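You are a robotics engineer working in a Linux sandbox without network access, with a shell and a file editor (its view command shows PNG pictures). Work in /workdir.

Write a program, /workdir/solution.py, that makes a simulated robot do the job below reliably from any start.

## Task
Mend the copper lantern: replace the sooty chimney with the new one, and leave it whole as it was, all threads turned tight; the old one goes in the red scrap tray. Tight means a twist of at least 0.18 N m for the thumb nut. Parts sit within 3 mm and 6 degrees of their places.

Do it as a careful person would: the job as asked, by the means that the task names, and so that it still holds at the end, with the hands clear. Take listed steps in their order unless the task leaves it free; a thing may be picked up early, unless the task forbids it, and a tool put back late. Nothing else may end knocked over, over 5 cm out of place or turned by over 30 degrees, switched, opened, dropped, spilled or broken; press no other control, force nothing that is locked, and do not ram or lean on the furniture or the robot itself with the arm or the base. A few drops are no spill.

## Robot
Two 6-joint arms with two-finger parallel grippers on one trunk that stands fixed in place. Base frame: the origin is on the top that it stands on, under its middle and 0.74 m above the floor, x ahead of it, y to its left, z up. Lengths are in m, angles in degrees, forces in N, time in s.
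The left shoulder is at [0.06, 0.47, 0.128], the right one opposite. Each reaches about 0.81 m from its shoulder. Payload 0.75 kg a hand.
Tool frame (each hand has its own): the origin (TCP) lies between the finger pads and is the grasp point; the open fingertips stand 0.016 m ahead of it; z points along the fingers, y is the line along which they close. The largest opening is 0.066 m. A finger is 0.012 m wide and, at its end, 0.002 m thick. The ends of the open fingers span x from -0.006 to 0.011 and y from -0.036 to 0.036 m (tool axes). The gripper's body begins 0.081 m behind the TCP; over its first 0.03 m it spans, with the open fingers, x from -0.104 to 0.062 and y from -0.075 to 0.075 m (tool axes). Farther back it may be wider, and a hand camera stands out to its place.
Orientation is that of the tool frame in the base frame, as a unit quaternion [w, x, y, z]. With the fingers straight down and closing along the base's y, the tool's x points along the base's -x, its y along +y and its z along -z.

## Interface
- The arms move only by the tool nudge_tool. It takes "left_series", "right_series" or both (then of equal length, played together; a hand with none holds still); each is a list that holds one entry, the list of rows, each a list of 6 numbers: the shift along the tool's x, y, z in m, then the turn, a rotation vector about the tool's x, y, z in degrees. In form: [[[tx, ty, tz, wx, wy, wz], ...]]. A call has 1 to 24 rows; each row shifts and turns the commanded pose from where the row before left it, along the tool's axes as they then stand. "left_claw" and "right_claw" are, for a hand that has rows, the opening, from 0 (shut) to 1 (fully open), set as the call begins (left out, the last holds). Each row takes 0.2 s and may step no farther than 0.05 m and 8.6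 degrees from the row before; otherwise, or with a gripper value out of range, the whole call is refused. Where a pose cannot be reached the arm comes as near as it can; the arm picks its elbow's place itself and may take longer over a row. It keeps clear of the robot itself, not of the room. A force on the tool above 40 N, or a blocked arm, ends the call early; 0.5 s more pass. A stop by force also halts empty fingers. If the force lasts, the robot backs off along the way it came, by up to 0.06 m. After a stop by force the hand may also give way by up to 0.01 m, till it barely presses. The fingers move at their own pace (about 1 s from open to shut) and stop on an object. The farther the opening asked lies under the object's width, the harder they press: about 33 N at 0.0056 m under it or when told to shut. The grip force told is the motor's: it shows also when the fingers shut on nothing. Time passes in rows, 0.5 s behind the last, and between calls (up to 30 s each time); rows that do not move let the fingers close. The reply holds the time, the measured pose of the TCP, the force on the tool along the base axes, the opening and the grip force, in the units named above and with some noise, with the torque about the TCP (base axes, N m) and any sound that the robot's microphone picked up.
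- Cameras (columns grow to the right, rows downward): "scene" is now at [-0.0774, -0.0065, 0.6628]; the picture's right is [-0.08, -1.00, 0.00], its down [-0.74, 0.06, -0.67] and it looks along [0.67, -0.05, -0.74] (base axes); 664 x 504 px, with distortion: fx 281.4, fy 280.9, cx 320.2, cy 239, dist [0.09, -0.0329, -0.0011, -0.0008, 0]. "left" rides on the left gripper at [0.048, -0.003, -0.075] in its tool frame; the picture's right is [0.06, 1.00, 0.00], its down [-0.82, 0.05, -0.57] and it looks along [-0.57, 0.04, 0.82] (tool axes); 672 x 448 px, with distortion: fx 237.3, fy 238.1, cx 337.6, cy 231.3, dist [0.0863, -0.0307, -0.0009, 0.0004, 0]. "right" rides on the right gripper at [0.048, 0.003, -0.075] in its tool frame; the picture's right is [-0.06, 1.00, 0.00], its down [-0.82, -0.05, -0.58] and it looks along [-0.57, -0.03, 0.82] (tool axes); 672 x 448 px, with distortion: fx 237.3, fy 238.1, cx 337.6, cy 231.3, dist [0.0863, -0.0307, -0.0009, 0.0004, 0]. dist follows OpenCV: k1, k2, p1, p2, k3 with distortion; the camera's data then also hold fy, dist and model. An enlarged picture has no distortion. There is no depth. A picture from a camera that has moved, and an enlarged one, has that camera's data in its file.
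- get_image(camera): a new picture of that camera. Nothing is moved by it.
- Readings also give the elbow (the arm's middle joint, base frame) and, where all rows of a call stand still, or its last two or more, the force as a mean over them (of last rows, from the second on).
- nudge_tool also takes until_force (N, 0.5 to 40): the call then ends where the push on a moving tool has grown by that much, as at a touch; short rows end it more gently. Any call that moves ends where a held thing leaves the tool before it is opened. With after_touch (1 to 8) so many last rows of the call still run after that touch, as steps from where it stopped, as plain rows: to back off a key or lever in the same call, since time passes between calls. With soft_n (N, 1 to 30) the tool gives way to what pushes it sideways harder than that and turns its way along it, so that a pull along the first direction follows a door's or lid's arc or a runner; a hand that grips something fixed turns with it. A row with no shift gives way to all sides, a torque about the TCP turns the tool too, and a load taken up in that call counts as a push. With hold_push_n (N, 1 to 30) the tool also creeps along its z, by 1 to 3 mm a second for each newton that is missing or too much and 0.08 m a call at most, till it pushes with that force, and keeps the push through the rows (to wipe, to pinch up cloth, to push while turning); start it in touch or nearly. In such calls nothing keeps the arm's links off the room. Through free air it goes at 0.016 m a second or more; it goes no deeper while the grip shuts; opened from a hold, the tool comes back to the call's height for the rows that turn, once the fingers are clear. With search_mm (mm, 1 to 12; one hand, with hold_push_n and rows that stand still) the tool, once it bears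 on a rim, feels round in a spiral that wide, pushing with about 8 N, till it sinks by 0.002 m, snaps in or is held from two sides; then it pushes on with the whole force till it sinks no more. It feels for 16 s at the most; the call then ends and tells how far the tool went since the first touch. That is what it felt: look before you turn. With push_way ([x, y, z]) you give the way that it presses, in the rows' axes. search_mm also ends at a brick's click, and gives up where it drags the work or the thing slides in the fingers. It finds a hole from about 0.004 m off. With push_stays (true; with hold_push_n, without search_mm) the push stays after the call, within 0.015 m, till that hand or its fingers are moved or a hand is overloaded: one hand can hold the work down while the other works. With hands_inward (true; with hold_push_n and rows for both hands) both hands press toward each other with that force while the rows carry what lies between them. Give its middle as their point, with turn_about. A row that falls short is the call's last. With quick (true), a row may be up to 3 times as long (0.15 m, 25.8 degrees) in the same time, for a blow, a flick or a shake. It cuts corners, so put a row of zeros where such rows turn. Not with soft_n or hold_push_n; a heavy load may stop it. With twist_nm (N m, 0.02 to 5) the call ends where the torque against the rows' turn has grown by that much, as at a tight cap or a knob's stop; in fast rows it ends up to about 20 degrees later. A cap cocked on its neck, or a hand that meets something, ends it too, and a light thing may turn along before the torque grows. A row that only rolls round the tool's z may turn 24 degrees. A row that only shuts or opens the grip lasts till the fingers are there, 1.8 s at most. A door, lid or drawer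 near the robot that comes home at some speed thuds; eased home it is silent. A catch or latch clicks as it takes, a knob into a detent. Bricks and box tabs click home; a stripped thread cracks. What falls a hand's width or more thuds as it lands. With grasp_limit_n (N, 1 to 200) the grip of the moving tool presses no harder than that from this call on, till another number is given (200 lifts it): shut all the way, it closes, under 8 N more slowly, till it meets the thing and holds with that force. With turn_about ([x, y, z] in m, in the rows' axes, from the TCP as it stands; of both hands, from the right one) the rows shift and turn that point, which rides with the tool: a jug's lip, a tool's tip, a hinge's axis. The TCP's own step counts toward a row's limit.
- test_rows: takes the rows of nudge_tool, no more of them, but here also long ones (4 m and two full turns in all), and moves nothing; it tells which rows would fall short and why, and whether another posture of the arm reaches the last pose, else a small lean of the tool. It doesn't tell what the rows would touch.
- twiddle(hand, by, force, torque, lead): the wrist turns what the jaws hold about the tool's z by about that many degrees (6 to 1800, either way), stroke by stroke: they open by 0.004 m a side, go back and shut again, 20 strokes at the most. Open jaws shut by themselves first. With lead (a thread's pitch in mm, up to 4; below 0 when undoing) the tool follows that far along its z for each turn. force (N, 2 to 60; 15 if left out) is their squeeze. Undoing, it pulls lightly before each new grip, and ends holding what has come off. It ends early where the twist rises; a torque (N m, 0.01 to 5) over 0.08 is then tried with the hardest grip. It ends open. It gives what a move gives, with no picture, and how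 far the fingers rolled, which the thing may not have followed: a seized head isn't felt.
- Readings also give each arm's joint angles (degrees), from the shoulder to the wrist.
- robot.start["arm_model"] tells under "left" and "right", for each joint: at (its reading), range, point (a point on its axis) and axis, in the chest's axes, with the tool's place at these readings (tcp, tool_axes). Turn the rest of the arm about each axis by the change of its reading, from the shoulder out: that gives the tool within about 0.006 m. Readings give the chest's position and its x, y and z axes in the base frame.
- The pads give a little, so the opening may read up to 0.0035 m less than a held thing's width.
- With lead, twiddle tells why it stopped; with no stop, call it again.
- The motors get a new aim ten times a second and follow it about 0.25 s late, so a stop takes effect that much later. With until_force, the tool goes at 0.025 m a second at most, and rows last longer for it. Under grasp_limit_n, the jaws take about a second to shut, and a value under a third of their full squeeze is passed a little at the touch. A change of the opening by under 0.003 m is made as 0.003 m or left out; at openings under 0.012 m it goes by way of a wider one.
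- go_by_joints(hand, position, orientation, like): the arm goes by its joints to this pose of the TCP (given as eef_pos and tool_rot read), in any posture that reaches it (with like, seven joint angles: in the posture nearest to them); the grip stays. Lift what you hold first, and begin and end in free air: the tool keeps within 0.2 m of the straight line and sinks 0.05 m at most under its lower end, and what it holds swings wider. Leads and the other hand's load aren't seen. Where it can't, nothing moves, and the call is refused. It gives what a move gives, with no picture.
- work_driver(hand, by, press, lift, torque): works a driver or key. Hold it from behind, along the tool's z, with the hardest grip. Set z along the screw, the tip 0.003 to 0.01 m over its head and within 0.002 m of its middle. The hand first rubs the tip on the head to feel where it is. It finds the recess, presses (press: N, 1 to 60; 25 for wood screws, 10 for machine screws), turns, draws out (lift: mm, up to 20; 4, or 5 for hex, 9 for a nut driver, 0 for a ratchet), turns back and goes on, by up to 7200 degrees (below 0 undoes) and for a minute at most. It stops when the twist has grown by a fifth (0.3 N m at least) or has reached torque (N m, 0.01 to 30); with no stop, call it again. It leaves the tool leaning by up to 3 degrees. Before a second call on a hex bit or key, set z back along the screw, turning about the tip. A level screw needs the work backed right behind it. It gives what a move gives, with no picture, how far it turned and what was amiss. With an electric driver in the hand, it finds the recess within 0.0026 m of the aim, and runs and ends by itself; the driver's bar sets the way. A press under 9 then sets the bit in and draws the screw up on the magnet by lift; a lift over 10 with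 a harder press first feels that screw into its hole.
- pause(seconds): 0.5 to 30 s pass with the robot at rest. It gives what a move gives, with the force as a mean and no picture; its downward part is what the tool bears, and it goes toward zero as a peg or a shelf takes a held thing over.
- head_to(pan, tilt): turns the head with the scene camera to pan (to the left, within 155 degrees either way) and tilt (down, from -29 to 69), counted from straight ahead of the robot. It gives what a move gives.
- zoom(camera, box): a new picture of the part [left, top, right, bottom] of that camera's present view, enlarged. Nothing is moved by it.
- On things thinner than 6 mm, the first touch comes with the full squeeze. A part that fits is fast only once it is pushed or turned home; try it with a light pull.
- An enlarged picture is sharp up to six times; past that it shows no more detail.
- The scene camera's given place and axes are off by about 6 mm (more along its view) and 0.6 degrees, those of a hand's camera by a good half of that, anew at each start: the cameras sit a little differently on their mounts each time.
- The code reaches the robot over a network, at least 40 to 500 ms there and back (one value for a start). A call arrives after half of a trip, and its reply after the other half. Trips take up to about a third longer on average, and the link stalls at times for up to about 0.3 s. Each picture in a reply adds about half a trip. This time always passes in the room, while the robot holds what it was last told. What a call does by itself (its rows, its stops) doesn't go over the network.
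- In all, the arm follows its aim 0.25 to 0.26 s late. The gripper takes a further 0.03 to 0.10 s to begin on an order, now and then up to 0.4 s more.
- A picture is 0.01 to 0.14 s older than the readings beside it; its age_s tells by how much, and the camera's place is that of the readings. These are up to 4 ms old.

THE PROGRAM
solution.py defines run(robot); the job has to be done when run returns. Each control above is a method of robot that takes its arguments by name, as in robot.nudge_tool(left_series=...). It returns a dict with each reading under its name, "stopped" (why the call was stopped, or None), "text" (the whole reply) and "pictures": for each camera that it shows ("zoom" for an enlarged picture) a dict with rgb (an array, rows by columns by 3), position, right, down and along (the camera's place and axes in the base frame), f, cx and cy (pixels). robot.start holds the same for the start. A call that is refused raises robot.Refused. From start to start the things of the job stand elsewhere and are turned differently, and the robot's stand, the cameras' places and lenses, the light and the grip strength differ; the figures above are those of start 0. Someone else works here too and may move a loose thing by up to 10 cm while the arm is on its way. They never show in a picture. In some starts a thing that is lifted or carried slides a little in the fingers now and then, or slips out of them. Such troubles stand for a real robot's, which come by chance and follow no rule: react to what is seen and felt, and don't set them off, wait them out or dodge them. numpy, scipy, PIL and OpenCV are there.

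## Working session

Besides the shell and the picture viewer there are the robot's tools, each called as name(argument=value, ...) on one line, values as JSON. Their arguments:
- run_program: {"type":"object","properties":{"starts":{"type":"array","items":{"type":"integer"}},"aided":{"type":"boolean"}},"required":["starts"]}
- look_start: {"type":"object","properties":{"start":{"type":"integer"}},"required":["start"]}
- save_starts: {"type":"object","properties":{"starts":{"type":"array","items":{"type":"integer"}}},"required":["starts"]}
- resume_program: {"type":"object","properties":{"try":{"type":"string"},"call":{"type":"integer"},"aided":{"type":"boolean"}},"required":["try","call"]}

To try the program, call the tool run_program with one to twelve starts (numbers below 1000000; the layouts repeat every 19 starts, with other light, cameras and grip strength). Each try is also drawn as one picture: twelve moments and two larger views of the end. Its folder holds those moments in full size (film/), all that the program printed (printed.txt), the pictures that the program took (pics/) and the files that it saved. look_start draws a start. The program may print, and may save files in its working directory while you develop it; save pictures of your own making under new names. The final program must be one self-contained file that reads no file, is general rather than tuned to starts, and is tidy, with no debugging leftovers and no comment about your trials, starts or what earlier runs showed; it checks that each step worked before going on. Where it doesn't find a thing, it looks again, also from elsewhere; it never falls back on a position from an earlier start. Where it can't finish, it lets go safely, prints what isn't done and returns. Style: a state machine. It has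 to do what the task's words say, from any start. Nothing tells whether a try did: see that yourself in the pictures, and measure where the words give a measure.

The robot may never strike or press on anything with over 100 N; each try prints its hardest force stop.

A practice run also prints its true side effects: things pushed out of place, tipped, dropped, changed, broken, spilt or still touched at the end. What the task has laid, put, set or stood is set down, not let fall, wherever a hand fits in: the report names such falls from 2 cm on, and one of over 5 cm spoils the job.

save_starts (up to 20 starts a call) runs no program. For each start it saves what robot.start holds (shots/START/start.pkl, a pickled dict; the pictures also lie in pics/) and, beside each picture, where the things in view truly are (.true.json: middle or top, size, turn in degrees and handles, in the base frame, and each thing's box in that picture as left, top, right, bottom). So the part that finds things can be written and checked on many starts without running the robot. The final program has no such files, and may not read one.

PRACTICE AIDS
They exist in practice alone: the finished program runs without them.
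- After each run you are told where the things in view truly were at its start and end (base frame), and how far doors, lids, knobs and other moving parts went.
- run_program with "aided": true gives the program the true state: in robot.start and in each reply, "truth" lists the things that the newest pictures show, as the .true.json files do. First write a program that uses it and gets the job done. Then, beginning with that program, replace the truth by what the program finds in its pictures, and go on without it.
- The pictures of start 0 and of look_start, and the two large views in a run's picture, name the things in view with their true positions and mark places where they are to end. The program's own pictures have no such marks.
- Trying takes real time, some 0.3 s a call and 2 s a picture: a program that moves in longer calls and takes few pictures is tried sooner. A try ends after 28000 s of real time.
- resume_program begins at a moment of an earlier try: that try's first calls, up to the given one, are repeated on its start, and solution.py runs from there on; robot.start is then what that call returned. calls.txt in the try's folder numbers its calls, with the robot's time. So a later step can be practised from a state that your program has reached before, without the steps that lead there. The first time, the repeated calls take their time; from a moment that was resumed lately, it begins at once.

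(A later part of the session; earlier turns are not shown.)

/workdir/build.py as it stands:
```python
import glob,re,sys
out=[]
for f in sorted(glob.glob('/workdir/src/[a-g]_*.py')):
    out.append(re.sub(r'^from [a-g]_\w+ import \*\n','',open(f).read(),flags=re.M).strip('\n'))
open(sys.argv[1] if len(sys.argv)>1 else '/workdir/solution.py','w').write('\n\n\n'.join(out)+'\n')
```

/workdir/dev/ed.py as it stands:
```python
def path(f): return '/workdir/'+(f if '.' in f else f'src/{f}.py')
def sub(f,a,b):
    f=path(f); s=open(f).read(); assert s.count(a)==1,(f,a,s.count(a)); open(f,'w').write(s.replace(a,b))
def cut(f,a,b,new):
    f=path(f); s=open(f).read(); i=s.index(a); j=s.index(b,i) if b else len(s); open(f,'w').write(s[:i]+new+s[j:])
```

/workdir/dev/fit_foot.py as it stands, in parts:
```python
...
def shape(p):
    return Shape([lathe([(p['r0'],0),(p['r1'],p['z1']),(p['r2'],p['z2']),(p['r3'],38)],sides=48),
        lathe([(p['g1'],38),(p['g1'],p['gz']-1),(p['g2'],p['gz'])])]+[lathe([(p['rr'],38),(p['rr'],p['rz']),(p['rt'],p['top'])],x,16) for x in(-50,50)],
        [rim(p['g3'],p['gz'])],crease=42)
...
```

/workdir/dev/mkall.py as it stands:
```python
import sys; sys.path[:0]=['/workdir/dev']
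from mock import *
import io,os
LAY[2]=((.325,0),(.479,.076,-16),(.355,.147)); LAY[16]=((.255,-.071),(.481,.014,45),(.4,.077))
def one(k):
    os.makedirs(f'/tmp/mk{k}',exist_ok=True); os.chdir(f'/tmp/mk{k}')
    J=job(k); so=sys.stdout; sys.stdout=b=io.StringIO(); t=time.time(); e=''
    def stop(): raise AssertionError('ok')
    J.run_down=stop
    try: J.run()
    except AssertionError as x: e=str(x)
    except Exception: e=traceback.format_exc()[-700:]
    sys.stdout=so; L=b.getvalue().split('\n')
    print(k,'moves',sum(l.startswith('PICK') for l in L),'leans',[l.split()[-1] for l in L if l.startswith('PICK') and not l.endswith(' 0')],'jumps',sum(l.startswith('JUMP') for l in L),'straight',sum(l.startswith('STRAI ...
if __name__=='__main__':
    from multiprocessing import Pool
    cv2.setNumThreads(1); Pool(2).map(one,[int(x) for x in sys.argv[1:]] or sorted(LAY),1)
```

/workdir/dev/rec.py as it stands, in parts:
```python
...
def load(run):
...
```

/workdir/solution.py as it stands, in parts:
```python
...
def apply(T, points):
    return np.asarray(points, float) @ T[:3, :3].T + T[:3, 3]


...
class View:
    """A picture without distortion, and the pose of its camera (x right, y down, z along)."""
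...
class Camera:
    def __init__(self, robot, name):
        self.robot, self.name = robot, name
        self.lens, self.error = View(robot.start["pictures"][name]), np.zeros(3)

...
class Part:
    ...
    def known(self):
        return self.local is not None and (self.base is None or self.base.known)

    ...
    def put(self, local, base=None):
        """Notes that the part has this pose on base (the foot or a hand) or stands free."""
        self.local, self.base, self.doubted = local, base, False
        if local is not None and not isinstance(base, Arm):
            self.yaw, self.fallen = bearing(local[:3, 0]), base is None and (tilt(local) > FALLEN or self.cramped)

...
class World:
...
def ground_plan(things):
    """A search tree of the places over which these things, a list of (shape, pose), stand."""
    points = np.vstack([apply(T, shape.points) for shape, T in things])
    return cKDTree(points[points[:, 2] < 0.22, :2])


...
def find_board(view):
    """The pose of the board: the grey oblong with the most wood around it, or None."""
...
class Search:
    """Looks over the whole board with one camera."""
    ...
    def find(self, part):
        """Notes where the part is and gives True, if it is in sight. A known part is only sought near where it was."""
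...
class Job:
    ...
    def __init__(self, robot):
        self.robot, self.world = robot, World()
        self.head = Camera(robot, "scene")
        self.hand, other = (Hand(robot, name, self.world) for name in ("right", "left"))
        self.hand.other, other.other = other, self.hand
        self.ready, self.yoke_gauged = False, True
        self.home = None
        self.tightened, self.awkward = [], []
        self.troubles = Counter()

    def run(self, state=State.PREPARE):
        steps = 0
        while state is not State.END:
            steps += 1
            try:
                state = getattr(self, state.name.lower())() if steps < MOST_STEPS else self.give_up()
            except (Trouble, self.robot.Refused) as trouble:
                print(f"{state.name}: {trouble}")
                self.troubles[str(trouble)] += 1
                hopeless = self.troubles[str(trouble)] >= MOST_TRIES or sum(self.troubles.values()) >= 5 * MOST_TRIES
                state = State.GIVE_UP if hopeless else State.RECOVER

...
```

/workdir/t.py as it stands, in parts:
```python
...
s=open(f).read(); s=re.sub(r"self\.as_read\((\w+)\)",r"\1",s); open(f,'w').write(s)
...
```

run_program(starts=[200,201,202,203,204,205,206,207,208,209,210,211], aided=false)

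```text
start 200: the program crashed; ended at 12 s after 8 calls; force stops 0; side effects: none; picture: runs/057_start200/film.png
truly, at the start (base frame, m): new chimney middle [0.416, 0.104, 0.046], turned 59.0 degrees; ribbed amber globe middle [0.255, -0.071, 0.093], turned 45.0 degrees; copper cowl middle [0.255, -0.071, 0.152], turned 45.0 degrees; brass yoke middle [0.255, -0.071, 0.189], turned 45.0 degrees; thumb nut middle [0.219, -0.106, 0.184], turned 45.0 degrees; thumb nut middle [0.29, -0.035, 0.184], turned 45.0 degrees; sooty chimney middle [0.255, -0.071, 0.084], turned 45.0 degrees; scrap top [0.481, 0.014, 0.014], turned 45.0 degrees; lantern foot middle [0.255, -0.071, 0.1], turned 45.0 degrees; grey work board middle [0.283, -0.099, 0.005], turned 45.0 degrees; red scrap tray middle [0.481, 0.014, 0.023], turned 45.0 degrees; lantern leaflet middle [0.316, 0.376, 0.133], turned 36.0 degrees
truly, at the end (base frame, m): new chimney middle [0.416, 0.104, 0.046], turned 59.0 degrees; ribbed amber globe middle [0.255, -0.071, 0.093], turned 45.0 degrees; copper cowl middle [0.255, -0.071, 0.152], turned 45.0 degrees; brass yoke middle [0.255, -0.071, 0.189], turned 45.0 degrees; thumb nut middle [0.219, -0.106, 0.184], turned 45.0 degrees; thumb nut middle [0.29, -0.035, 0.184], turned 45.0 degrees; sooty chimney middle [0.255, -0.071, 0.084], turned 45.0 degrees; scrap top [0.481, 0.014, 0.014], turned 45.0 degrees; lantern leaflet middle [0.316, 0.376, 0.133], turned 36.0 degrees
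Traceback (most recent call last):
  File "solution.py", line 2168, in run
    Job(robot).run()
    ~~~~~~~~~~~~~~^^
  File "solution.py", line 1723, in run
    state = getattr(self, state.name.lower())() if steps < MOST_STEPS else self.give_up()
            ~~~~~~~~~~~~~~~~~~~~~~~~~~~~~~~~~^^
  File "solution.py", line 1757, in survey
    seen = [part for part in sought if search.find(part)]
                                       ~~~~~~~~~~~^^^^^^
  File "solution.py", line 944, in find
    guesses = self.guesses(part, self.world.shapes(without=self.world.group(part)) + self.cover)
  File "solution.py", line 892, in guesses
    for place in places for rest in part.rests(self.may_lean(part, place, others))]
                                               ~~~~~~~~~~~~~^^^^^^^^^^^^^^^^^^^^^
  File "solution.py", line 897, in may_lean
    nearest = min(abs(self.world.inset(place)), ground_plan(others).query(place[:2])[0])
                                                ~~~~~~~~~~~^^^^^^^^
  File "solution.py", line 828, in ground_plan
    points = np.vstack([apply(T, shape.points) for shape, T in things])
ValueError: need at least one array to concatenate

start 201: the program crashed; ended at 8 s after 8 calls; force stops 0; side effects: none; picture: runs/057_start201/film.png
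truly, at the start (base frame, m): new chimney middle [0.348, 0.106, 0.046], turned -179.0 degrees; ribbed amber globe middle [0.255, -0.071, 0.093], turned 45.0 degrees; copper cowl middle [0.255, -0.071, 0.152], turned 45.0 degrees; brass yoke middle [0.255, -0.071, 0.189], turned 45.0 degrees; thumb nut middle [0.219, -0.106, 0.184], turned 45.0 degrees; thumb nut middle [0.29, -0.035, 0.184], turned 45.0 degrees; sooty chimney middle [0.255, -0.071, 0.084], turned 45.0 degrees; scrap top [0.481, 0.014, 0.014], turned 45.0 degrees; lantern leaflet middle [0.27, 0.362, 0.133], turned 49.0 degrees
truly, at the end (base frame, m): new chimney middle [0.348, 0.106, 0.046], turned -179.0 degrees; ribbed amber globe middle [0.255, -0.071, 0.093], turned 45.0 degrees; copper cowl middle [0.255, -0.071, 0.152], turned 45.0 degrees; brass yoke middle [0.255, -0.071, 0.189], turned 45.0 degrees; thumb nut middle [0.219, -0.106, 0.184], turned 45.0 degrees; thumb nut middle [0.29, -0.035, 0.184], turned 45.0 degrees; sooty chimney middle [0.255, -0.071, 0.084], turned 45.0 degrees; scrap top [0.481, 0.014, 0.014], turned 45.0 degrees; lantern leaflet middle [0.27, 0.362, 0.133], turned 49.0 degrees
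Traceback (most recent call last):
  File "solution.py", line 2168, in run
    Job(robot).run()
    ~~~~~~~~~~~~~~^^
  File "solution.py", line 1723, in run
    state = getattr(self, state.name.lower())() if steps < MOST_STEPS else self.give_up()
            ~~~~~~~~~~~~~~~~~~~~~~~~~~~~~~~~~^^
  File "solution.py", line 1757, in survey
    seen = [part for part in sought if search.find(part)]
                                       ~~~~~~~~~~~^^^^^^
  File "solution.py", line 944, in find
    guesses = self.guesses(part, self.world.shapes(without=self.world.group(part)) + self.cover)
  File "solution.py", line 892, in guesses
    for place in places for rest in part.rests(self.may_lean(part, place, others))]
                                               ~~~~~~~~~~~~~^^^^^^^^^^^^^^^^^^^^^
  File "solution.py", line 897, in may_lean
    nearest = min(abs(self.world.inset(place)), ground_plan(others).query(place[:2])[0])
                                                ~~~~~~~~~~~^^^^^^^^
  File "solution.py", line 828, in ground_plan
    points = np.vstack([apply(T, shape.points) for shape, T in things])
ValueError: need at least one array to concatenate

start 202: the program crashed; ended at 11 s after 8 calls; force stops 0; side effects: none; picture: runs/057_start202/film.png
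truly, at the start (base frame, m): new chimney middle [0.418, 0.097, 0.046], turned -168.0 degrees; ribbed amber globe middle [0.325, 0.0, 0.093], turned 45.0 degrees; copper cowl middle [0.325, 0.0, 0.152], turned 45.0 degrees; brass yoke middle [0.325, 0.0, 0.189], turned 45.0 degrees; thumb nut middle [0.29, -0.035, 0.184], turned 45.0 degrees; thumb nut middle [0.361, 0.035, 0.184], turned 45.0 degrees; sooty chimney middle [0.325, 0.0, 0.084], turned 45.0 degrees; scrap top [0.552, 0.085, 0.014], turned 45.0 degrees; lantern foot middle [0.325, 0.0, 0.1], turned 45.0 degrees; grey work board middle [0.354, -0.028, 0.005], turned 45.0 degrees; lantern leaflet middle [0.369, 0.41, 0.133], turned 49.0 degrees; red scrap tray middle [0.552, 0.085, 0.023], turned 45.0 degrees
truly, at the end (base frame, m): new chimney middle [0.418, 0.097, 0.046], turned -168.0 degrees; ribbed amber globe middle [0.325, 0.0, 0.093], turned 45.0 degrees; copper cowl middle [0.325, 0.0, 0.152], turned 45.0 degrees; brass yoke middle [0.325, 0.0, 0.189], turned 45.0 degrees; thumb nut middle [0.29, -0.035, 0.184], turned 45.0 degrees; thumb nut middle [0.361, 0.035, 0.184], turned 45.0 degrees; sooty chimney middle [0.325, 0.0, 0.084], turned 45.0 degrees; scrap top [0.552, 0.085, 0.014], turned 45.0 degrees; lantern leaflet middle [0.369, 0.41, 0.133], turned 49.0 degrees
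Traceback (most recent call last):
  File "solution.py", line 2168, in run
    Job(robot).run()
    ~~~~~~~~~~~~~~^^
  File "solution.py", line 1723, in run
    state = getattr(self, state.name.lower())() if steps < MOST_STEPS else self.give_up()
            ~~~~~~~~~~~~~~~~~~~~~~~~~~~~~~~~~^^
  File "solution.py", line 1757, in survey
    seen = [part for part in sought if search.find(part)]
                                       ~~~~~~~~~~~^^^^^^
  File "solution.py", line 944, in find
    guesses = self.guesses(part, self.world.shapes(without=self.world.group(part)) + self.cover)
  File "solution.py", line 892, in guesses
    for place in places for rest in part.rests(self.may_lean(part, place, others))]
                                               ~~~~~~~~~~~~~^^^^^^^^^^^^^^^^^^^^^
  File "solution.py", line 897, in may_lean
    nearest = min(abs(self.world.inset(place)), ground_plan(others).query(place[:2])[0])
                                                ~~~~~~~~~~~^^^^^^^^
  File "solution.py", line 828, in ground_plan
    points = np.vstack([apply(T, shape.points) for shape, T in things])
ValueError: need at least one array to concatenate

start 203: the program crashed; ended at 9 s after 8 calls; force stops 0; side effects: none; picture: runs/057_start203/film.png
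truly, at the start (base frame, m): new chimney middle [0.266, 0.103, 0.046], turned -159.0 degrees; ribbed amber globe middle [0.255, -0.071, 0.093], turned 45.0 degrees; copper cowl middle [0.255, -0.071, 0.152], turned 45.0 degrees; brass yoke middle [0.255, -0.071, 0.189], turned 45.0 degrees; thumb nut middle [0.219, -0.106, 0.184], turned 45.0 degrees; thumb nut middle [0.29, -0.035, 0.184], turned 45.0 degrees; sooty chimney middle [0.255, -0.071, 0.084], turned 45.0 degrees; scrap top [0.417, 0.011, 0.014], turned 114.0 degrees; lantern leaflet middle [0.285, 0.393, 0.133], turned 51.0 degrees
truly, at the end (base frame, m): new chimney middle [0.266, 0.103, 0.046], turned -159.0 degrees; ribbed amber globe middle [0.255, -0.071, 0.093], turned 45.0 degrees; copper cowl middle [0.255, -0.071, 0.152], turned 45.0 degrees; brass yoke middle [0.255, -0.071, 0.189], turned 45.0 degrees; thumb nut middle [0.219, -0.106, 0.184], turned 45.0 degrees; thumb nut middle [0.29, -0.035, 0.184], turned 45.0 degrees; sooty chimney middle [0.255, -0.071, 0.084], turned 45.0 degrees; scrap top [0.417, 0.011, 0.014], turned 114.0 degrees; lantern leaflet middle [0.285, 0.393, 0.133], turned 51.0 degrees
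Traceback (most recent call last):
  File "solution.py", line 2168, in run
    Job(robot).run()
    ~~~~~~~~~~~~~~^^
  File "solution.py", line 1723, in run
    state = getattr(self, state.name.lower())() if steps < MOST_STEPS else self.give_up()
            ~~~~~~~~~~~~~~~~~~~~~~~~~~~~~~~~~^^
  File "solution.py", line 1757, in survey
    seen = [part for part in sought if search.find(part)]
                                       ~~~~~~~~~~~^^^^^^
  File "solution.py", line 944, in find
    guesses = self.guesses(part, self.world.shapes(without=self.world.group(part)) + self.cover)
  File "solution.py", line 892, in guesses
    for place in places for rest in part.rests(self.may_lean(part, place, others))]
                                               ~~~~~~~~~~~~~^^^^^^^^^^^^^^^^^^^^^
  File "solution.py", line 897, in may_lean
    nearest = min(abs(self.world.inset(place)), ground_plan(others).query(place[:2])[0])
                                                ~~~~~~~~~~~^^^^^^^^
  File "solution.py", line 828, in ground_plan
    points = np.vstack([apply(T, shape.points) for shape, T in things])
ValueError: need at least one array to concatenate

start 204: the program crashed; ended at 10 s after 8 calls; force stops 0; side effects: none; picture: runs/057_start204/film.png
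truly, at the start (base frame, m): new chimney middle [0.349, 0.096, 0.046], turned 164.0 degrees; ribbed amber globe middle [0.29, -0.035, 0.093], turned 45.0 degrees; copper cowl middle [0.29, -0.035, 0.152], turned 45.0 degrees; brass yoke middle [0.29, -0.035, 0.189], turned 45.0 degrees; thumb nut middle [0.255, -0.071, 0.184], turned 45.0 degrees; thumb nut middle [0.325, 0.0, 0.184], turned 45.0 degrees; sooty chimney middle [0.29, -0.035, 0.084], turned 45.0 degrees; scrap top [0.516, 0.05, 0.014], turned 45.0 degrees; lantern foot middle [0.29, -0.035, 0.1], turned 45.0 degrees; grey work board middle [0.318, -0.064, 0.005], turned 45.0 degrees; red scrap tray middle [0.516, 0.05, 0.023], turned 45.0 degrees; lantern leaflet middle [0.283, 0.424, 0.133], turned 54.0 degrees
truly, at the end (base frame, m): new chimney middle [0.349, 0.096, 0.046], turned 164.0 degrees; ribbed amber globe middle [0.29, -0.035, 0.093], turned 45.0 degrees; copper cowl middle [0.29, -0.035, 0.152], turned 45.0 degrees; brass yoke middle [0.29, -0.035, 0.189], turned 45.0 degrees; thumb nut middle [0.255, -0.071, 0.184], turned 45.0 degrees; thumb nut middle [0.325, 0.0, 0.184], turned 45.0 degrees; sooty chimney middle [0.29, -0.035, 0.084], turned 45.0 degrees; scrap top [0.516, 0.05, 0.014], turned 45.0 degrees; lantern leaflet middle [0.283, 0.424, 0.133], turned 54.0 degrees
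Traceback (most recent call last):
  File "solution.py", line 2168, in run
    Job(robot).run()
    ~~~~~~~~~~~~~~^^
  File "solution.py", line 1723, in run
    state = getattr(self, state.name.lower())() if steps < MOST_STEPS else self.give_up()
            ~~~~~~~~~~~~~~~~~~~~~~~~~~~~~~~~~^^
  File "solution.py", line 1757, in survey
    seen = [part for part in sought if search.find(part)]
                                       ~~~~~~~~~~~^^^^^^
  File "solution.py", line 944, in find
    guesses = self.guesses(part, self.world.shapes(without=self.world.group(part)) + self.cover)
  File "solution.py", line 892, in guesses
    for place in places for rest in part.rests(self.may_lean(part, place, others))]
                                               ~~~~~~~~~~~~~^^^^^^^^^^^^^^^^^^^^^
  File "solution.py", line 897, in may_lean
    nearest = min(abs(self.world.inset(place)), ground_plan(others).query(place[:2])[0])
                                                ~~~~~~~~~~~^^^^^^^^
  File "solution.py", line 828, in ground_plan
    points = np.vstack([apply(T, shape.points) for shape, T in things])
ValueError: need at least one array to concatenate

start 205: the program crashed; ended at 10 s after 8 calls; force stops 0; side effects: none; picture: runs/057_start205/film.png
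truly, at the start (base frame, m): new chimney middle [0.375, 0.093, 0.046], turned 40.0 degrees; ribbed amber globe middle [0.255, -0.071, 0.093], turned 45.0 degrees; copper cowl middle [0.255, -0.071, 0.152], turned 45.0 degrees; brass yoke middle [0.255, -0.071, 0.189], turned 45.0 degrees; thumb nut middle [0.219, -0.106, 0.184], turned 45.0 degrees; thumb nut middle [0.29, -0.035, 0.184], turned 45.0 degrees; sooty chimney middle [0.255, -0.071, 0.084], turned 45.0 degrees; scrap top [0.481, 0.014, 0.014], turned 45.0 degrees; lantern foot middle [0.255, -0.071, 0.1], turned 45.0 degrees; grey work board middle [0.283, -0.099, 0.005], turned 45.0 degrees; lantern leaflet middle [0.266, 0.393, 0.133], turned 56.0 degrees; red scrap tray middle [0.481, 0.014, 0.023], turned 45.0 degrees
truly, at the end (base frame, m): new chimney middle [0.375, 0.093, 0.046], turned 40.0 degrees; ribbed amber globe middle [0.255, -0.071, 0.093], turned 45.0 degrees; copper cowl middle [0.255, -0.071, 0.152], turned 45.0 degrees; brass yoke middle [0.255, -0.071, 0.189], turned 45.0 degrees; thumb nut middle [0.219, -0.106, 0.184], turned 45.0 degrees; thumb nut middle [0.29, -0.035, 0.184], turned 45.0 degrees; sooty chimney middle [0.255, -0.071, 0.084], turned 45.0 degrees; scrap top [0.481, 0.014, 0.014], turned 45.0 degrees; lantern leaflet middle [0.266, 0.393, 0.133], turned 56.0 degrees
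Traceback (most recent call last):
  File "solution.py", line 2168, in run
    Job(robot).run()
    ~~~~~~~~~~~~~~^^
  File "solution.py", line 1723, in run
    state = getattr(self, state.name.lower())() if steps < MOST_STEPS else self.give_up()
            ~~~~~~~~~~~~~~~~~~~~~~~~~~~~~~~~~^^
  File "solution.py", line 1757, in survey
    seen = [part for part in sought if search.find(part)]
                                       ~~~~~~~~~~~^^^^^^
  File "solution.py", line 944, in find
    guesses = self.guesses(part, self.world.shapes(without=self.world.group(part)) + self.cover)
  File "solution.py", line 892, in guesses
    for place in places for rest in part.rests(self.may_lean(part, place, others))]
                                               ~~~~~~~~~~~~~^^^^^^^^^^^^^^^^^^^^^
  File "solution.py", line 897, in may_lean
    nearest = min(abs(self.world.inset(place)), ground_plan(others).query(place[:2])[0])
                                                ~~~~~~~~~~~^^^^^^^^
  File "solution.py", line 828, in ground_plan
    points = np.vstack([apply(T, shape.points) for shape, T in things])
ValueError: need at least one array to concatenate

start 206: the simulator could not run this start; take another

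start 207: the program crashed; ended at 11 s after 8 calls; force stops 0; side effects: none; picture: runs/057_start207/film.png
truly, at the start (base frame, m): new chimney middle [0.281, 0.088, 0.046], turned -122.0 degrees; ribbed amber globe middle [0.255, -0.071, 0.093], turned 45.0 degrees; copper cowl middle [0.255, -0.071, 0.152], turned 45.0 degrees; brass yoke middle [0.255, -0.071, 0.189], turned 45.0 degrees; thumb nut middle [0.219, -0.106, 0.184], turned 45.0 degrees; thumb nut middle [0.29, -0.035, 0.184], turned 45.0 degrees; sooty chimney middle [0.255, -0.071, 0.084], turned 45.0 degrees; scrap top [0.42, 0.028, 0.014], turned 148.0 degrees; lantern foot middle [0.255, -0.071, 0.1], turned 45.0 degrees; red scrap tray middle [0.42, 0.028, 0.023], turned 148.0 degrees; lantern leaflet middle [0.276, 0.358, 0.133], turned 39.0 degrees; grey work board middle [0.283, -0.099, 0.005], turned 45.0 degrees
truly, at the end (base frame, m): new chimney middle [0.281, 0.088, 0.046], turned -122.0 degrees; ribbed amber globe middle [0.255, -0.071, 0.093], turned 45.0 degrees; copper cowl middle [0.255, -0.071, 0.152], turned 45.0 degrees; brass yoke middle [0.255, -0.071, 0.189], turned 45.0 degrees; thumb nut middle [0.219, -0.106, 0.184], turned 45.0 degrees; thumb nut middle [0.29, -0.035, 0.184], turned 45.0 degrees; sooty chimney middle [0.255, -0.071, 0.084], turned 45.0 degrees; scrap top [0.42, 0.028, 0.014], turned 148.0 degrees; lantern leaflet middle [0.276, 0.358, 0.133], turned 39.0 degrees
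Traceback (most recent call last):
  File "solution.py", line 2168, in run
    Job(robot).run()
    ~~~~~~~~~~~~~~^^
  File "solution.py", line 1723, in run
    state = getattr(self, state.name.lower())() if steps < MOST_STEPS else self.give_up()
            ~~~~~~~~~~~~~~~~~~~~~~~~~~~~~~~~~^^
  File "solution.py", line 1757, in survey
    seen = [part for part in sought if search.find(part)]
                                       ~~~~~~~~~~~^^^^^^
  File "solution.py", line 944, in find
    guesses = self.guesses(part, self.world.shapes(without=self.world.group(part)) + self.cover)
  File "solution.py", line 892, in guesses
    for place in places for rest in part.rests(self.may_lean(part, place, others))]
                                               ~~~~~~~~~~~~~^^^^^^^^^^^^^^^^^^^^^
  File "solution.py", line 897, in may_lean
    nearest = min(abs(self.world.inset(place)), ground_plan(others).query(place[:2])[0])
                                                ~~~~~~~~~~~^^^^^^^^
  File "solution.py", line 828, in ground_plan
    points = np.vstack([apply(T, shape.points) for shape, T in things])
ValueError: need at least one array to concatenate

start 208: the program crashed; ended at 10 s after 8 calls; force stops 0; side effects: none; picture: runs/057_start208/film.png
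truly, at the start (base frame, m): new chimney middle [0.322, 0.027, 0.046], turned 7.0 degrees; ribbed amber globe middle [0.255, -0.071, 0.093], turned 45.0 degrees; copper cowl middle [0.255, -0.071, 0.152], turned 45.0 degrees; brass yoke middle [0.255, -0.071, 0.189], turned 45.0 degrees; thumb nut middle [0.219, -0.106, 0.184], turned 45.0 degrees; thumb nut middle [0.29, -0.035, 0.184], turned 45.0 degrees; sooty chimney middle [0.255, -0.071, 0.084], turned 45.0 degrees; scrap top [0.481, 0.014, 0.014], turned 45.0 degrees; lantern leaflet middle [0.294, 0.406, 0.133], turned 47.0 degrees
truly, at the end (base frame, m): new chimney middle [0.322, 0.027, 0.046], turned 7.0 degrees; ribbed amber globe middle [0.255, -0.071, 0.093], turned 45.0 degrees; copper cowl middle [0.255, -0.071, 0.152], turned 45.0 degrees; brass yoke middle [0.255, -0.071, 0.189], turned 45.0 degrees; thumb nut middle [0.219, -0.106, 0.184], turned 45.0 degrees; thumb nut middle [0.29, -0.035, 0.184], turned 45.0 degrees; sooty chimney middle [0.255, -0.071, 0.084], turned 45.0 degrees; scrap top [0.481, 0.014, 0.014], turned 45.0 degrees; lantern leaflet middle [0.294, 0.406, 0.133], turned 47.0 degrees
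Traceback (most recent call last):
  File "solution.py", line 2168, in run
    Job(robot).run()
    ~~~~~~~~~~~~~~^^
  File "solution.py", line 1723, in run
    state = getattr(self, state.name.lower())() if steps < MOST_STEPS else self.give_up()
            ~~~~~~~~~~~~~~~~~~~~~~~~~~~~~~~~~^^
  File "solution.py", line 1757, in survey
    seen = [part for part in sought if search.find(part)]
                                       ~~~~~~~~~~~^^^^^^
  File "solution.py", line 944, in find
    guesses = self.guesses(part, self.world.shapes(without=self.world.group(part)) + self.cover)
  File "solution.py", line 892, in guesses
    for place in places for rest in part.rests(self.may_lean(part, place, others))]
                                               ~~~~~~~~~~~~~^^^^^^^^^^^^^^^^^^^^^
  File "solution.py", line 897, in may_lean
    nearest = min(abs(self.world.inset(place)), ground_plan(others).query(place[:2])[0])
                                                ~~~~~~~~~~~^^^^^^^^
  File "solution.py", line 828, in ground_plan
    points = np.vstack([apply(T, shape.points) for shape, T in things])
ValueError: need at least one array to concatenate

start 209: the program crashed; ended at 10 s after 8 calls; force stops 0; side effects: none; picture: runs/057_start209/film.png
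truly, at the start (base frame, m): new chimney middle [0.379, 0.052, 0.046], turned -1.0 degrees; ribbed amber globe middle [0.29, -0.035, 0.093], turned 45.0 degrees; copper cowl middle [0.29, -0.035, 0.152], turned 45.0 degrees; brass yoke middle [0.29, -0.035, 0.189], turned 45.0 degrees; thumb nut middle [0.255, -0.071, 0.184], turned 45.0 degrees; thumb nut middle [0.325, 0.0, 0.184], turned 45.0 degrees; sooty chimney middle [0.29, -0.035, 0.084], turned 45.0 degrees; scrap top [0.417, 0.212, 0.014], turned 143.0 degrees; lantern foot middle [0.29, -0.035, 0.1], turned 45.0 degrees; red scrap tray middle [0.417, 0.212, 0.023], turned 143.0 degrees; lantern leaflet middle [0.328, 0.397, 0.133], turned 43.0 degrees; grey work board middle [0.318, -0.064, 0.005], turned 45.0 degrees
truly, at the end (base frame, m): new chimney middle [0.379, 0.052, 0.046], turned -1.0 degrees; ribbed amber globe middle [0.29, -0.035, 0.093], turned 45.0 degrees; copper cowl middle [0.29, -0.035, 0.152], turned 45.0 degrees; brass yoke middle [0.29, -0.035, 0.189], turned 45.0 degrees; thumb nut middle [0.255, -0.071, 0.184], turned 45.0 degrees; thumb nut middle [0.325, 0.0, 0.184], turned 45.0 degrees; sooty chimney middle [0.29, -0.035, 0.084], turned 45.0 degrees; scrap top [0.417, 0.212, 0.014], turned 143.0 degrees; lantern leaflet middle [0.328, 0.397, 0.133], turned 43.0 degrees
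Traceback (most recent call last):
  File "solution.py", line 2168, in run
    Job(robot).run()
    ~~~~~~~~~~~~~~^^
  File "solution.py", line 1723, in run
    state = getattr(self, state.name.lower())() if steps < MOST_STEPS else self.give_up()
            ~~~~~~~~~~~~~~~~~~~~~~~~~~~~~~~~~^^
  File "solution.py", line 1757, in survey
    seen = [part for part in sought if search.find(part)]
                                       ~~~~~~~~~~~^^^^^^
  File "solution.py", line 944, in find
    guesses = self.guesses(part, self.world.shapes(without=self.world.group(part)) + self.cover)
  File "solution.py", line 892, in guesses
    for place in places for rest in part.rests(self.may_lean(part, place, others))]
                                               ~~~~~~~~~~~~~^^^^^^^^^^^^^^^^^^^^^
  File "solution.py", line 897, in may_lean
    nearest = min(abs(self.world.inset(place)), ground_plan(others).query(place[:2])[0])
                                                ~~~~~~~~~~~^^^^^^^^
  File "solution.py", line 828, in ground_plan
    points = np.vstack([apply(T, shape.points) for shape, T in things])
ValueError: need at least one array to concatenate

start 210: the program crashed; ended at 8 s after 8 calls; force stops 0; side effects: none; picture: runs/057_start210/film.png
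truly, at the start (base frame, m): new chimney middle [0.392, 0.112, 0.046], turned 92.0 degrees; ribbed amber globe middle [0.255, -0.071, 0.093], turned 45.0 degrees; copper cowl middle [0.255, -0.071, 0.152], turned 45.0 degrees; brass yoke middle [0.255, -0.071, 0.189], turned 45.0 degrees; thumb nut middle [0.219, -0.106, 0.184], turned 45.0 degrees; thumb nut middle [0.29, -0.035, 0.184], turned 45.0 degrees; sooty chimney middle [0.255, -0.071, 0.084], turned 45.0 degrees; scrap top [0.481, 0.014, 0.014], turned 45.0 degrees; lantern leaflet middle [0.308, 0.394, 0.133], turned 49.0 degrees
truly, at the end (base frame, m): new chimney middle [0.392, 0.112, 0.046], turned 92.0 degrees; ribbed amber globe middle [0.255, -0.071, 0.093], turned 45.0 degrees; copper cowl middle [0.255, -0.071, 0.152], turned 45.0 degrees; brass yoke middle [0.255, -0.071, 0.189], turned 45.0 degrees; thumb nut middle [0.219, -0.106, 0.184], turned 45.0 degrees; thumb nut middle [0.29, -0.035, 0.184], turned 45.0 degrees; sooty chimney middle [0.255, -0.071, 0.084], turned 45.0 degrees; scrap top [0.481, 0.014, 0.014], turned 45.0 degrees; lantern leaflet middle [0.308, 0.394, 0.133], turned 49.0 degrees
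Traceback (most recent call last):
  File "solution.py", line 2168, in run
    Job(robot).run()
    ~~~~~~~~~~~~~~^^
  File "solution.py", line 1723, in run
    state = getattr(self, state.name.lower())() if steps < MOST_STEPS else self.give_up()
            ~~~~~~~~~~~~~~~~~~~~~~~~~~~~~~~~~^^
  File "solution.py", line 1757, in survey
    seen = [part for part in sought if search.find(part)]
                                       ~~~~~~~~~~~^^^^^^
  File "solution.py", line 944, in find
    guesses = self.guesses(part, self.world.shapes(without=self.world.group(part)) + self.cover)
  File "solution.py", line 892, in guesses
    for place in places for rest in part.rests(self.may_lean(part, place, others))]
                                               ~~~~~~~~~~~~~^^^^^^^^^^^^^^^^^^^^^
  File "solution.py", line 897, in may_lean
    nearest = min(abs(self.world.inset(place)), ground_plan(others).query(place[:2])[0])
                                                ~~~~~~~~~~~^^^^^^^^
  File "solution.py", line 828, in ground_plan
    points = np.vstack([apply(T, shape.points) for shape, T in things])
ValueError: need at least one array to concatenate

start 211: the program crashed; ended at 12 s after 8 calls; force stops 0; side effects: none; picture: runs/057_start211/film.png
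truly, at the start (base frame, m): new chimney middle [0.355, 0.147, 0.046], turned -8.0 degrees; ribbed amber globe middle [0.325, 0.0, 0.093], turned 45.0 degrees; copper cowl middle [0.325, 0.0, 0.152], turned 45.0 degrees; brass yoke middle [0.325, 0.0, 0.189], turned 45.0 degrees; thumb nut middle [0.29, -0.035, 0.184], turned 45.0 degrees; thumb nut middle [0.361, 0.035, 0.184], turned 45.0 degrees; sooty chimney middle [0.325, 0.0, 0.084], turned 45.0 degrees; scrap top [0.479, 0.076, 0.014], turned -16.0 degrees; lantern foot middle [0.325, 0.0, 0.1], turned 45.0 degrees; grey work board middle [0.354, -0.028, 0.005], turned 45.0 degrees; red scrap tray middle [0.479, 0.076, 0.023], turned -16.0 degrees; lantern leaflet middle [0.358, 0.442, 0.133], turned 46.0 degrees
truly, at the end (base frame, m): new chimney middle [0.355, 0.147, 0.046], turned -8.0 degrees; ribbed amber globe middle [0.325, 0.0, 0.093], turned 45.0 degrees; copper cowl middle [0.325, 0.0, 0.152], turned 45.0 degrees; brass yoke middle [0.325, 0.0, 0.189], turned 45.0 degrees; thumb nut middle [0.29, -0.035, 0.184], turned 45.0 degrees; thumb nut middle [0.361, 0.035, 0.184], turned 45.0 degrees; sooty chimney middle [0.325, 0.0, 0.084], turned 45.0 degrees; scrap top [0.479, 0.076, 0.014], turned -16.0 degrees; lantern leaflet middle [0.358, 0.442, 0.133], turned 46.0 degrees
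Traceback (most recent call last):
  File "solution.py", line 2168, in run
    Job(robot).run()
    ~~~~~~~~~~~~~~^^
  File "solution.py", line 1723, in run
    state = getattr(self, state.name.lower())() if steps < MOST_STEPS else self.give_up()
            ~~~~~~~~~~~~~~~~~~~~~~~~~~~~~~~~~^^
  File "solution.py", line 1757, in survey
    seen = [part for part in sought if search.find(part)]
                                       ~~~~~~~~~~~^^^^^^
  File "solution.py", line 944, in find
    guesses = self.guesses(part, self.world.shapes(without=self.world.group(part)) + self.cover)
  File "solution.py", line 892, in guesses
    for place in places for rest in part.rests(self.may_lean(part, place, others))]
                                               ~~~~~~~~~~~~~^^^^^^^^^^^^^^^^^^^^^
  File "solution.py", line 897, in may_lean
    nearest = min(abs(self.world.inset(place)), ground_plan(others).query(place[:2])[0])
                                                ~~~~~~~~~~~^^^^^^^^
  File "solution.py", line 828, in ground_plan
    points = np.vstack([apply(T, shape.points) for shape, T in things])
ValueError: need at least one array to concatenate
```

```bash
cd /workdir && python - <<'EOF'
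import sys; sys.path[:0]=['/workdir/dev']
from ed import *
sub('e_world',"    points = np.vstack([apply(T, shape.points) for shape, T in things])\n    return cKDTree","    points = np.vstack([np.empty((0, 3))] + [apply(T, shape.points) for shape, T in things])\n    return cKDTree")
sub('g_job',"""        self.troubles = Counter()
""","""        self.troubles = Counter()
        self.mishaps = Trouble, robot.Refused, ValueError, cv2.error
""")
sub('g_job',"""            except (Trouble, self.robot.Refused) as trouble:
                print(f"{state.name}""","""            except self.mishaps as trouble:
                print(f"{state.name}""")
sub('g_job',"""        except (Trouble, self.robot.Refused) as trouble:
            print(f"GIVE_UP""","""        except self.mishaps as trouble:
            print(f"GIVE_UP""")
EOF
python build.py; cat > dev/smoke.py <<'EOF'
"""First survey of the built file on saved start pictures, also with nothing else known."""
import sys,pickle,glob; sys.path[:0]=['/workdir']
from solution import *
print(ground_plan([]).query([0.,0.]))
class Cam:
    def __init__(s,p): s.p=p
    def picture(s,points,margin): return View(s.p)
for f in sorted(glob.glob('/workdir/shots/*/start.pkl'))[:3]:
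    p=pickle.load(open(f,'rb'))['pictures']['scene']; W=World(); W.board=find_board(View(p))
    if W.board is None: continue
    for order in ((W.new,),(W.foot,W.tray,W.new)):
        for q in order: q.put(None)
        S=Search(W,Cam(p)); print(f.split('/')[-2],[(q.name,S.find(q)) for q in order])
EOF
python dev/smoke.py; python dev/mkall.py 7 | tail -1; cp solution.py built_058.py; rm -rf src_058 src_057 built_057.py; cp -r src src_058; diff built_052.py solution.py | grep -c '^[<>]'
```

```text
(inf, 0)
0 [('new chimney', False)]
0 [('lantern', True), ('scrap tray', True), ('new chimney', False)]
10 [('new chimney', False)]
10 [('lantern', True), ('scrap tray', True), ('new chimney', False)]
11 [('new chimney', False)]
11 [('lantern', True), ('scrap tray', True), ('new chimney', False)]
7 moves 12 leans ['5', '20'] jumps 0 straight 0 cpu 50 ok
50
```

```bash
cd /workdir && diff built_052.py solution.py | grep '^>' | cut -c1-170
```

```text
> FINGER_BODY = [np.vstack([FINGER_EDGE, [[-1.5, 1.6, 16], [16, 3, -20], [16, 18, -20]], [[x, y, -58] for x in (-28, 16) for y in (7, 36)]]),
>     points = np.vstack([np.empty((0, 3))] + [apply(T, shape.points) for shape, T in things])
>         nearest = min(abs(self.world.inset(place)), ground_plan(others).query(place[:2])[0])
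>         return part.shape in LEANINGS and nearest < part.shape.radius + 15 * MM
>             fits = [self.fit(view, part, upright(place, part.yaw + turn * DEG), True) for turn in range(-90, 90, 6)]
>             return max(fits, key=lambda fit: fit[1])
> SNUG, TIGHT, FULL_TWIST = 0.06, 0.19, 0.24
>         """Turns a nut on until it takes the full twist or keeps slipping in the fingers. Gives the twist reached."""
>         twists = []
>             twists.append(self.wrench(nut))
>             if twists[-1] > FULL_TWIST or sum(twist > 0.8 * TIGHT for twist in twists) > 2:
>     def wrench(self, nut):
>         """One stroke with a firm grip, cut short at the full twist. Gives the greatest twist held over two steps."""
>         self.grip_nut(nut, 30 * DEG, 60, firm=True)
>         twists, turned, greatest = [SNUG], 0, 0.0
>         while turned < 60 and greatest <= FULL_TWIST:
>             step = 8 if greatest < 2 * SNUG and max(twists[-2:]) < SNUG else 3
>             twists.append(self.turn_nut(nut, step * DEG, firm=True) - np.median(self.free_twists))
>             turned += step
>             greatest = max(greatest, np.mean(twists[-2:]))
>         self.relax()
>         self.relax(opening=nut.opening)
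>         return greatest
> 
>         self.mishaps = Trouble, robot.Refused, ValueError, cv2.error
>             except self.mishaps as trouble:
>         except self.mishaps as trouble:
>         """The nut to tighten next: the higher one, the other, and both once more, as the yoke settles."""
>         return max(slack, key=lambda nut: self.hand.seated(nut) and nut.local[2, 3]) if len(self.tightened) < 4 else None
```

run_program(starts=[212,213], aided=false)

```text
start 212: the program ran to its end; ended at 1437 s after 939 calls; force stops 0; side effects: none; picture: runs/058_start212/film.png
truly, at the start (base frame, m): new chimney middle [0.232, 0.058, 0.046], turned 8.0 degrees; ribbed amber globe middle [0.255, -0.071, 0.093], turned 45.0 degrees; copper cowl middle [0.255, -0.071, 0.152], turned 45.0 degrees; brass yoke middle [0.255, -0.071, 0.189], turned 45.0 degrees; thumb nut middle [0.219, -0.106, 0.184], turned 45.0 degrees; thumb nut middle [0.29, -0.035, 0.184], turned 45.0 degrees; sooty chimney middle [0.255, -0.071, 0.084], turned 45.0 degrees; scrap top [0.416, 0.033, 0.014], turned 23.0 degrees; lantern leaflet middle [0.313, 0.351, 0.133], turned 49.0 degrees; lantern foot middle [0.255, -0.071, 0.1], turned 45.0 degrees; grey work board middle [0.283, -0.099, 0.005], turned 45.0 degrees; red scrap tray middle [0.416, 0.033, 0.023], turned 23.0 degrees
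truly, at the end (base frame, m): new chimney middle [0.255, -0.071, 0.084], turned -116.0 degrees; ribbed amber globe middle [0.256, -0.07, 0.093], turned 46.0 degrees; copper cowl middle [0.256, -0.069, 0.152], turned 41.0 degrees; brass yoke middle [0.255, -0.071, 0.189], turned 44.0 degrees; thumb nut middle [0.219, -0.105, 0.185], turned -17.0 degrees; thumb nut middle [0.291, -0.036, 0.184], turned 45.0 degrees; sooty chimney middle [0.401, 0.018, 0.05], turned -39.0 degrees; scrap top [0.416, 0.033, 0.014], turned 23.0 degrees; lantern leaflet middle [0.313, 0.351, 0.133], turned 49.0 degrees
The lantern is mended.

start 213: the program ran to its end; ended at 1564 s after 1042 calls; force stops 0; side effects: none; picture: runs/058_start213/film.png
truly, at the start (base frame, m): new chimney middle [0.4, 0.071, 0.046], turned 49.0 degrees; ribbed amber globe middle [0.325, 0.0, 0.093], turned 45.0 degrees; copper cowl middle [0.325, 0.0, 0.152], turned 45.0 degrees; brass yoke middle [0.325, 0.0, 0.189], turned 45.0 degrees; thumb nut middle [0.29, -0.035, 0.184], turned 45.0 degrees; thumb nut middle [0.361, 0.035, 0.184], turned 45.0 degrees; sooty chimney middle [0.325, 0.0, 0.084], turned 45.0 degrees; scrap top [0.552, 0.085, 0.014], turned 45.0 degrees; lantern foot middle [0.325, 0.0, 0.1], turned 45.0 degrees; grey work board middle [0.354, -0.028, 0.005], turned 45.0 degrees; red scrap tray middle [0.552, 0.085, 0.023], turned 45.0 degrees
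truly, at the end (base frame, m): new chimney middle [0.322, -0.001, 0.084], turned 35.0 degrees; ribbed amber globe middle [0.323, 0.001, 0.093], turned 51.0 degrees; copper cowl middle [0.323, 0.002, 0.152], turned 52.0 degrees; brass yoke middle [0.322, 0.0, 0.189], turned 45.0 degrees; thumb nut middle [0.287, -0.036, 0.185], turned -20.0 degrees; thumb nut middle [0.357, 0.036, 0.184], turned 50.0 degrees; sooty chimney middle [0.545, 0.056, 0.05], turned 13.0 degrees; scrap top [0.552, 0.085, 0.014], turned 45.0 degrees; lantern leaflet middle [0.288, 0.584, 0.133], turned 112.0 degrees
The lantern is mended.
```

```bash
cd /workdir && cmp solution.py built_058.py && echo same
```

```text
same
```

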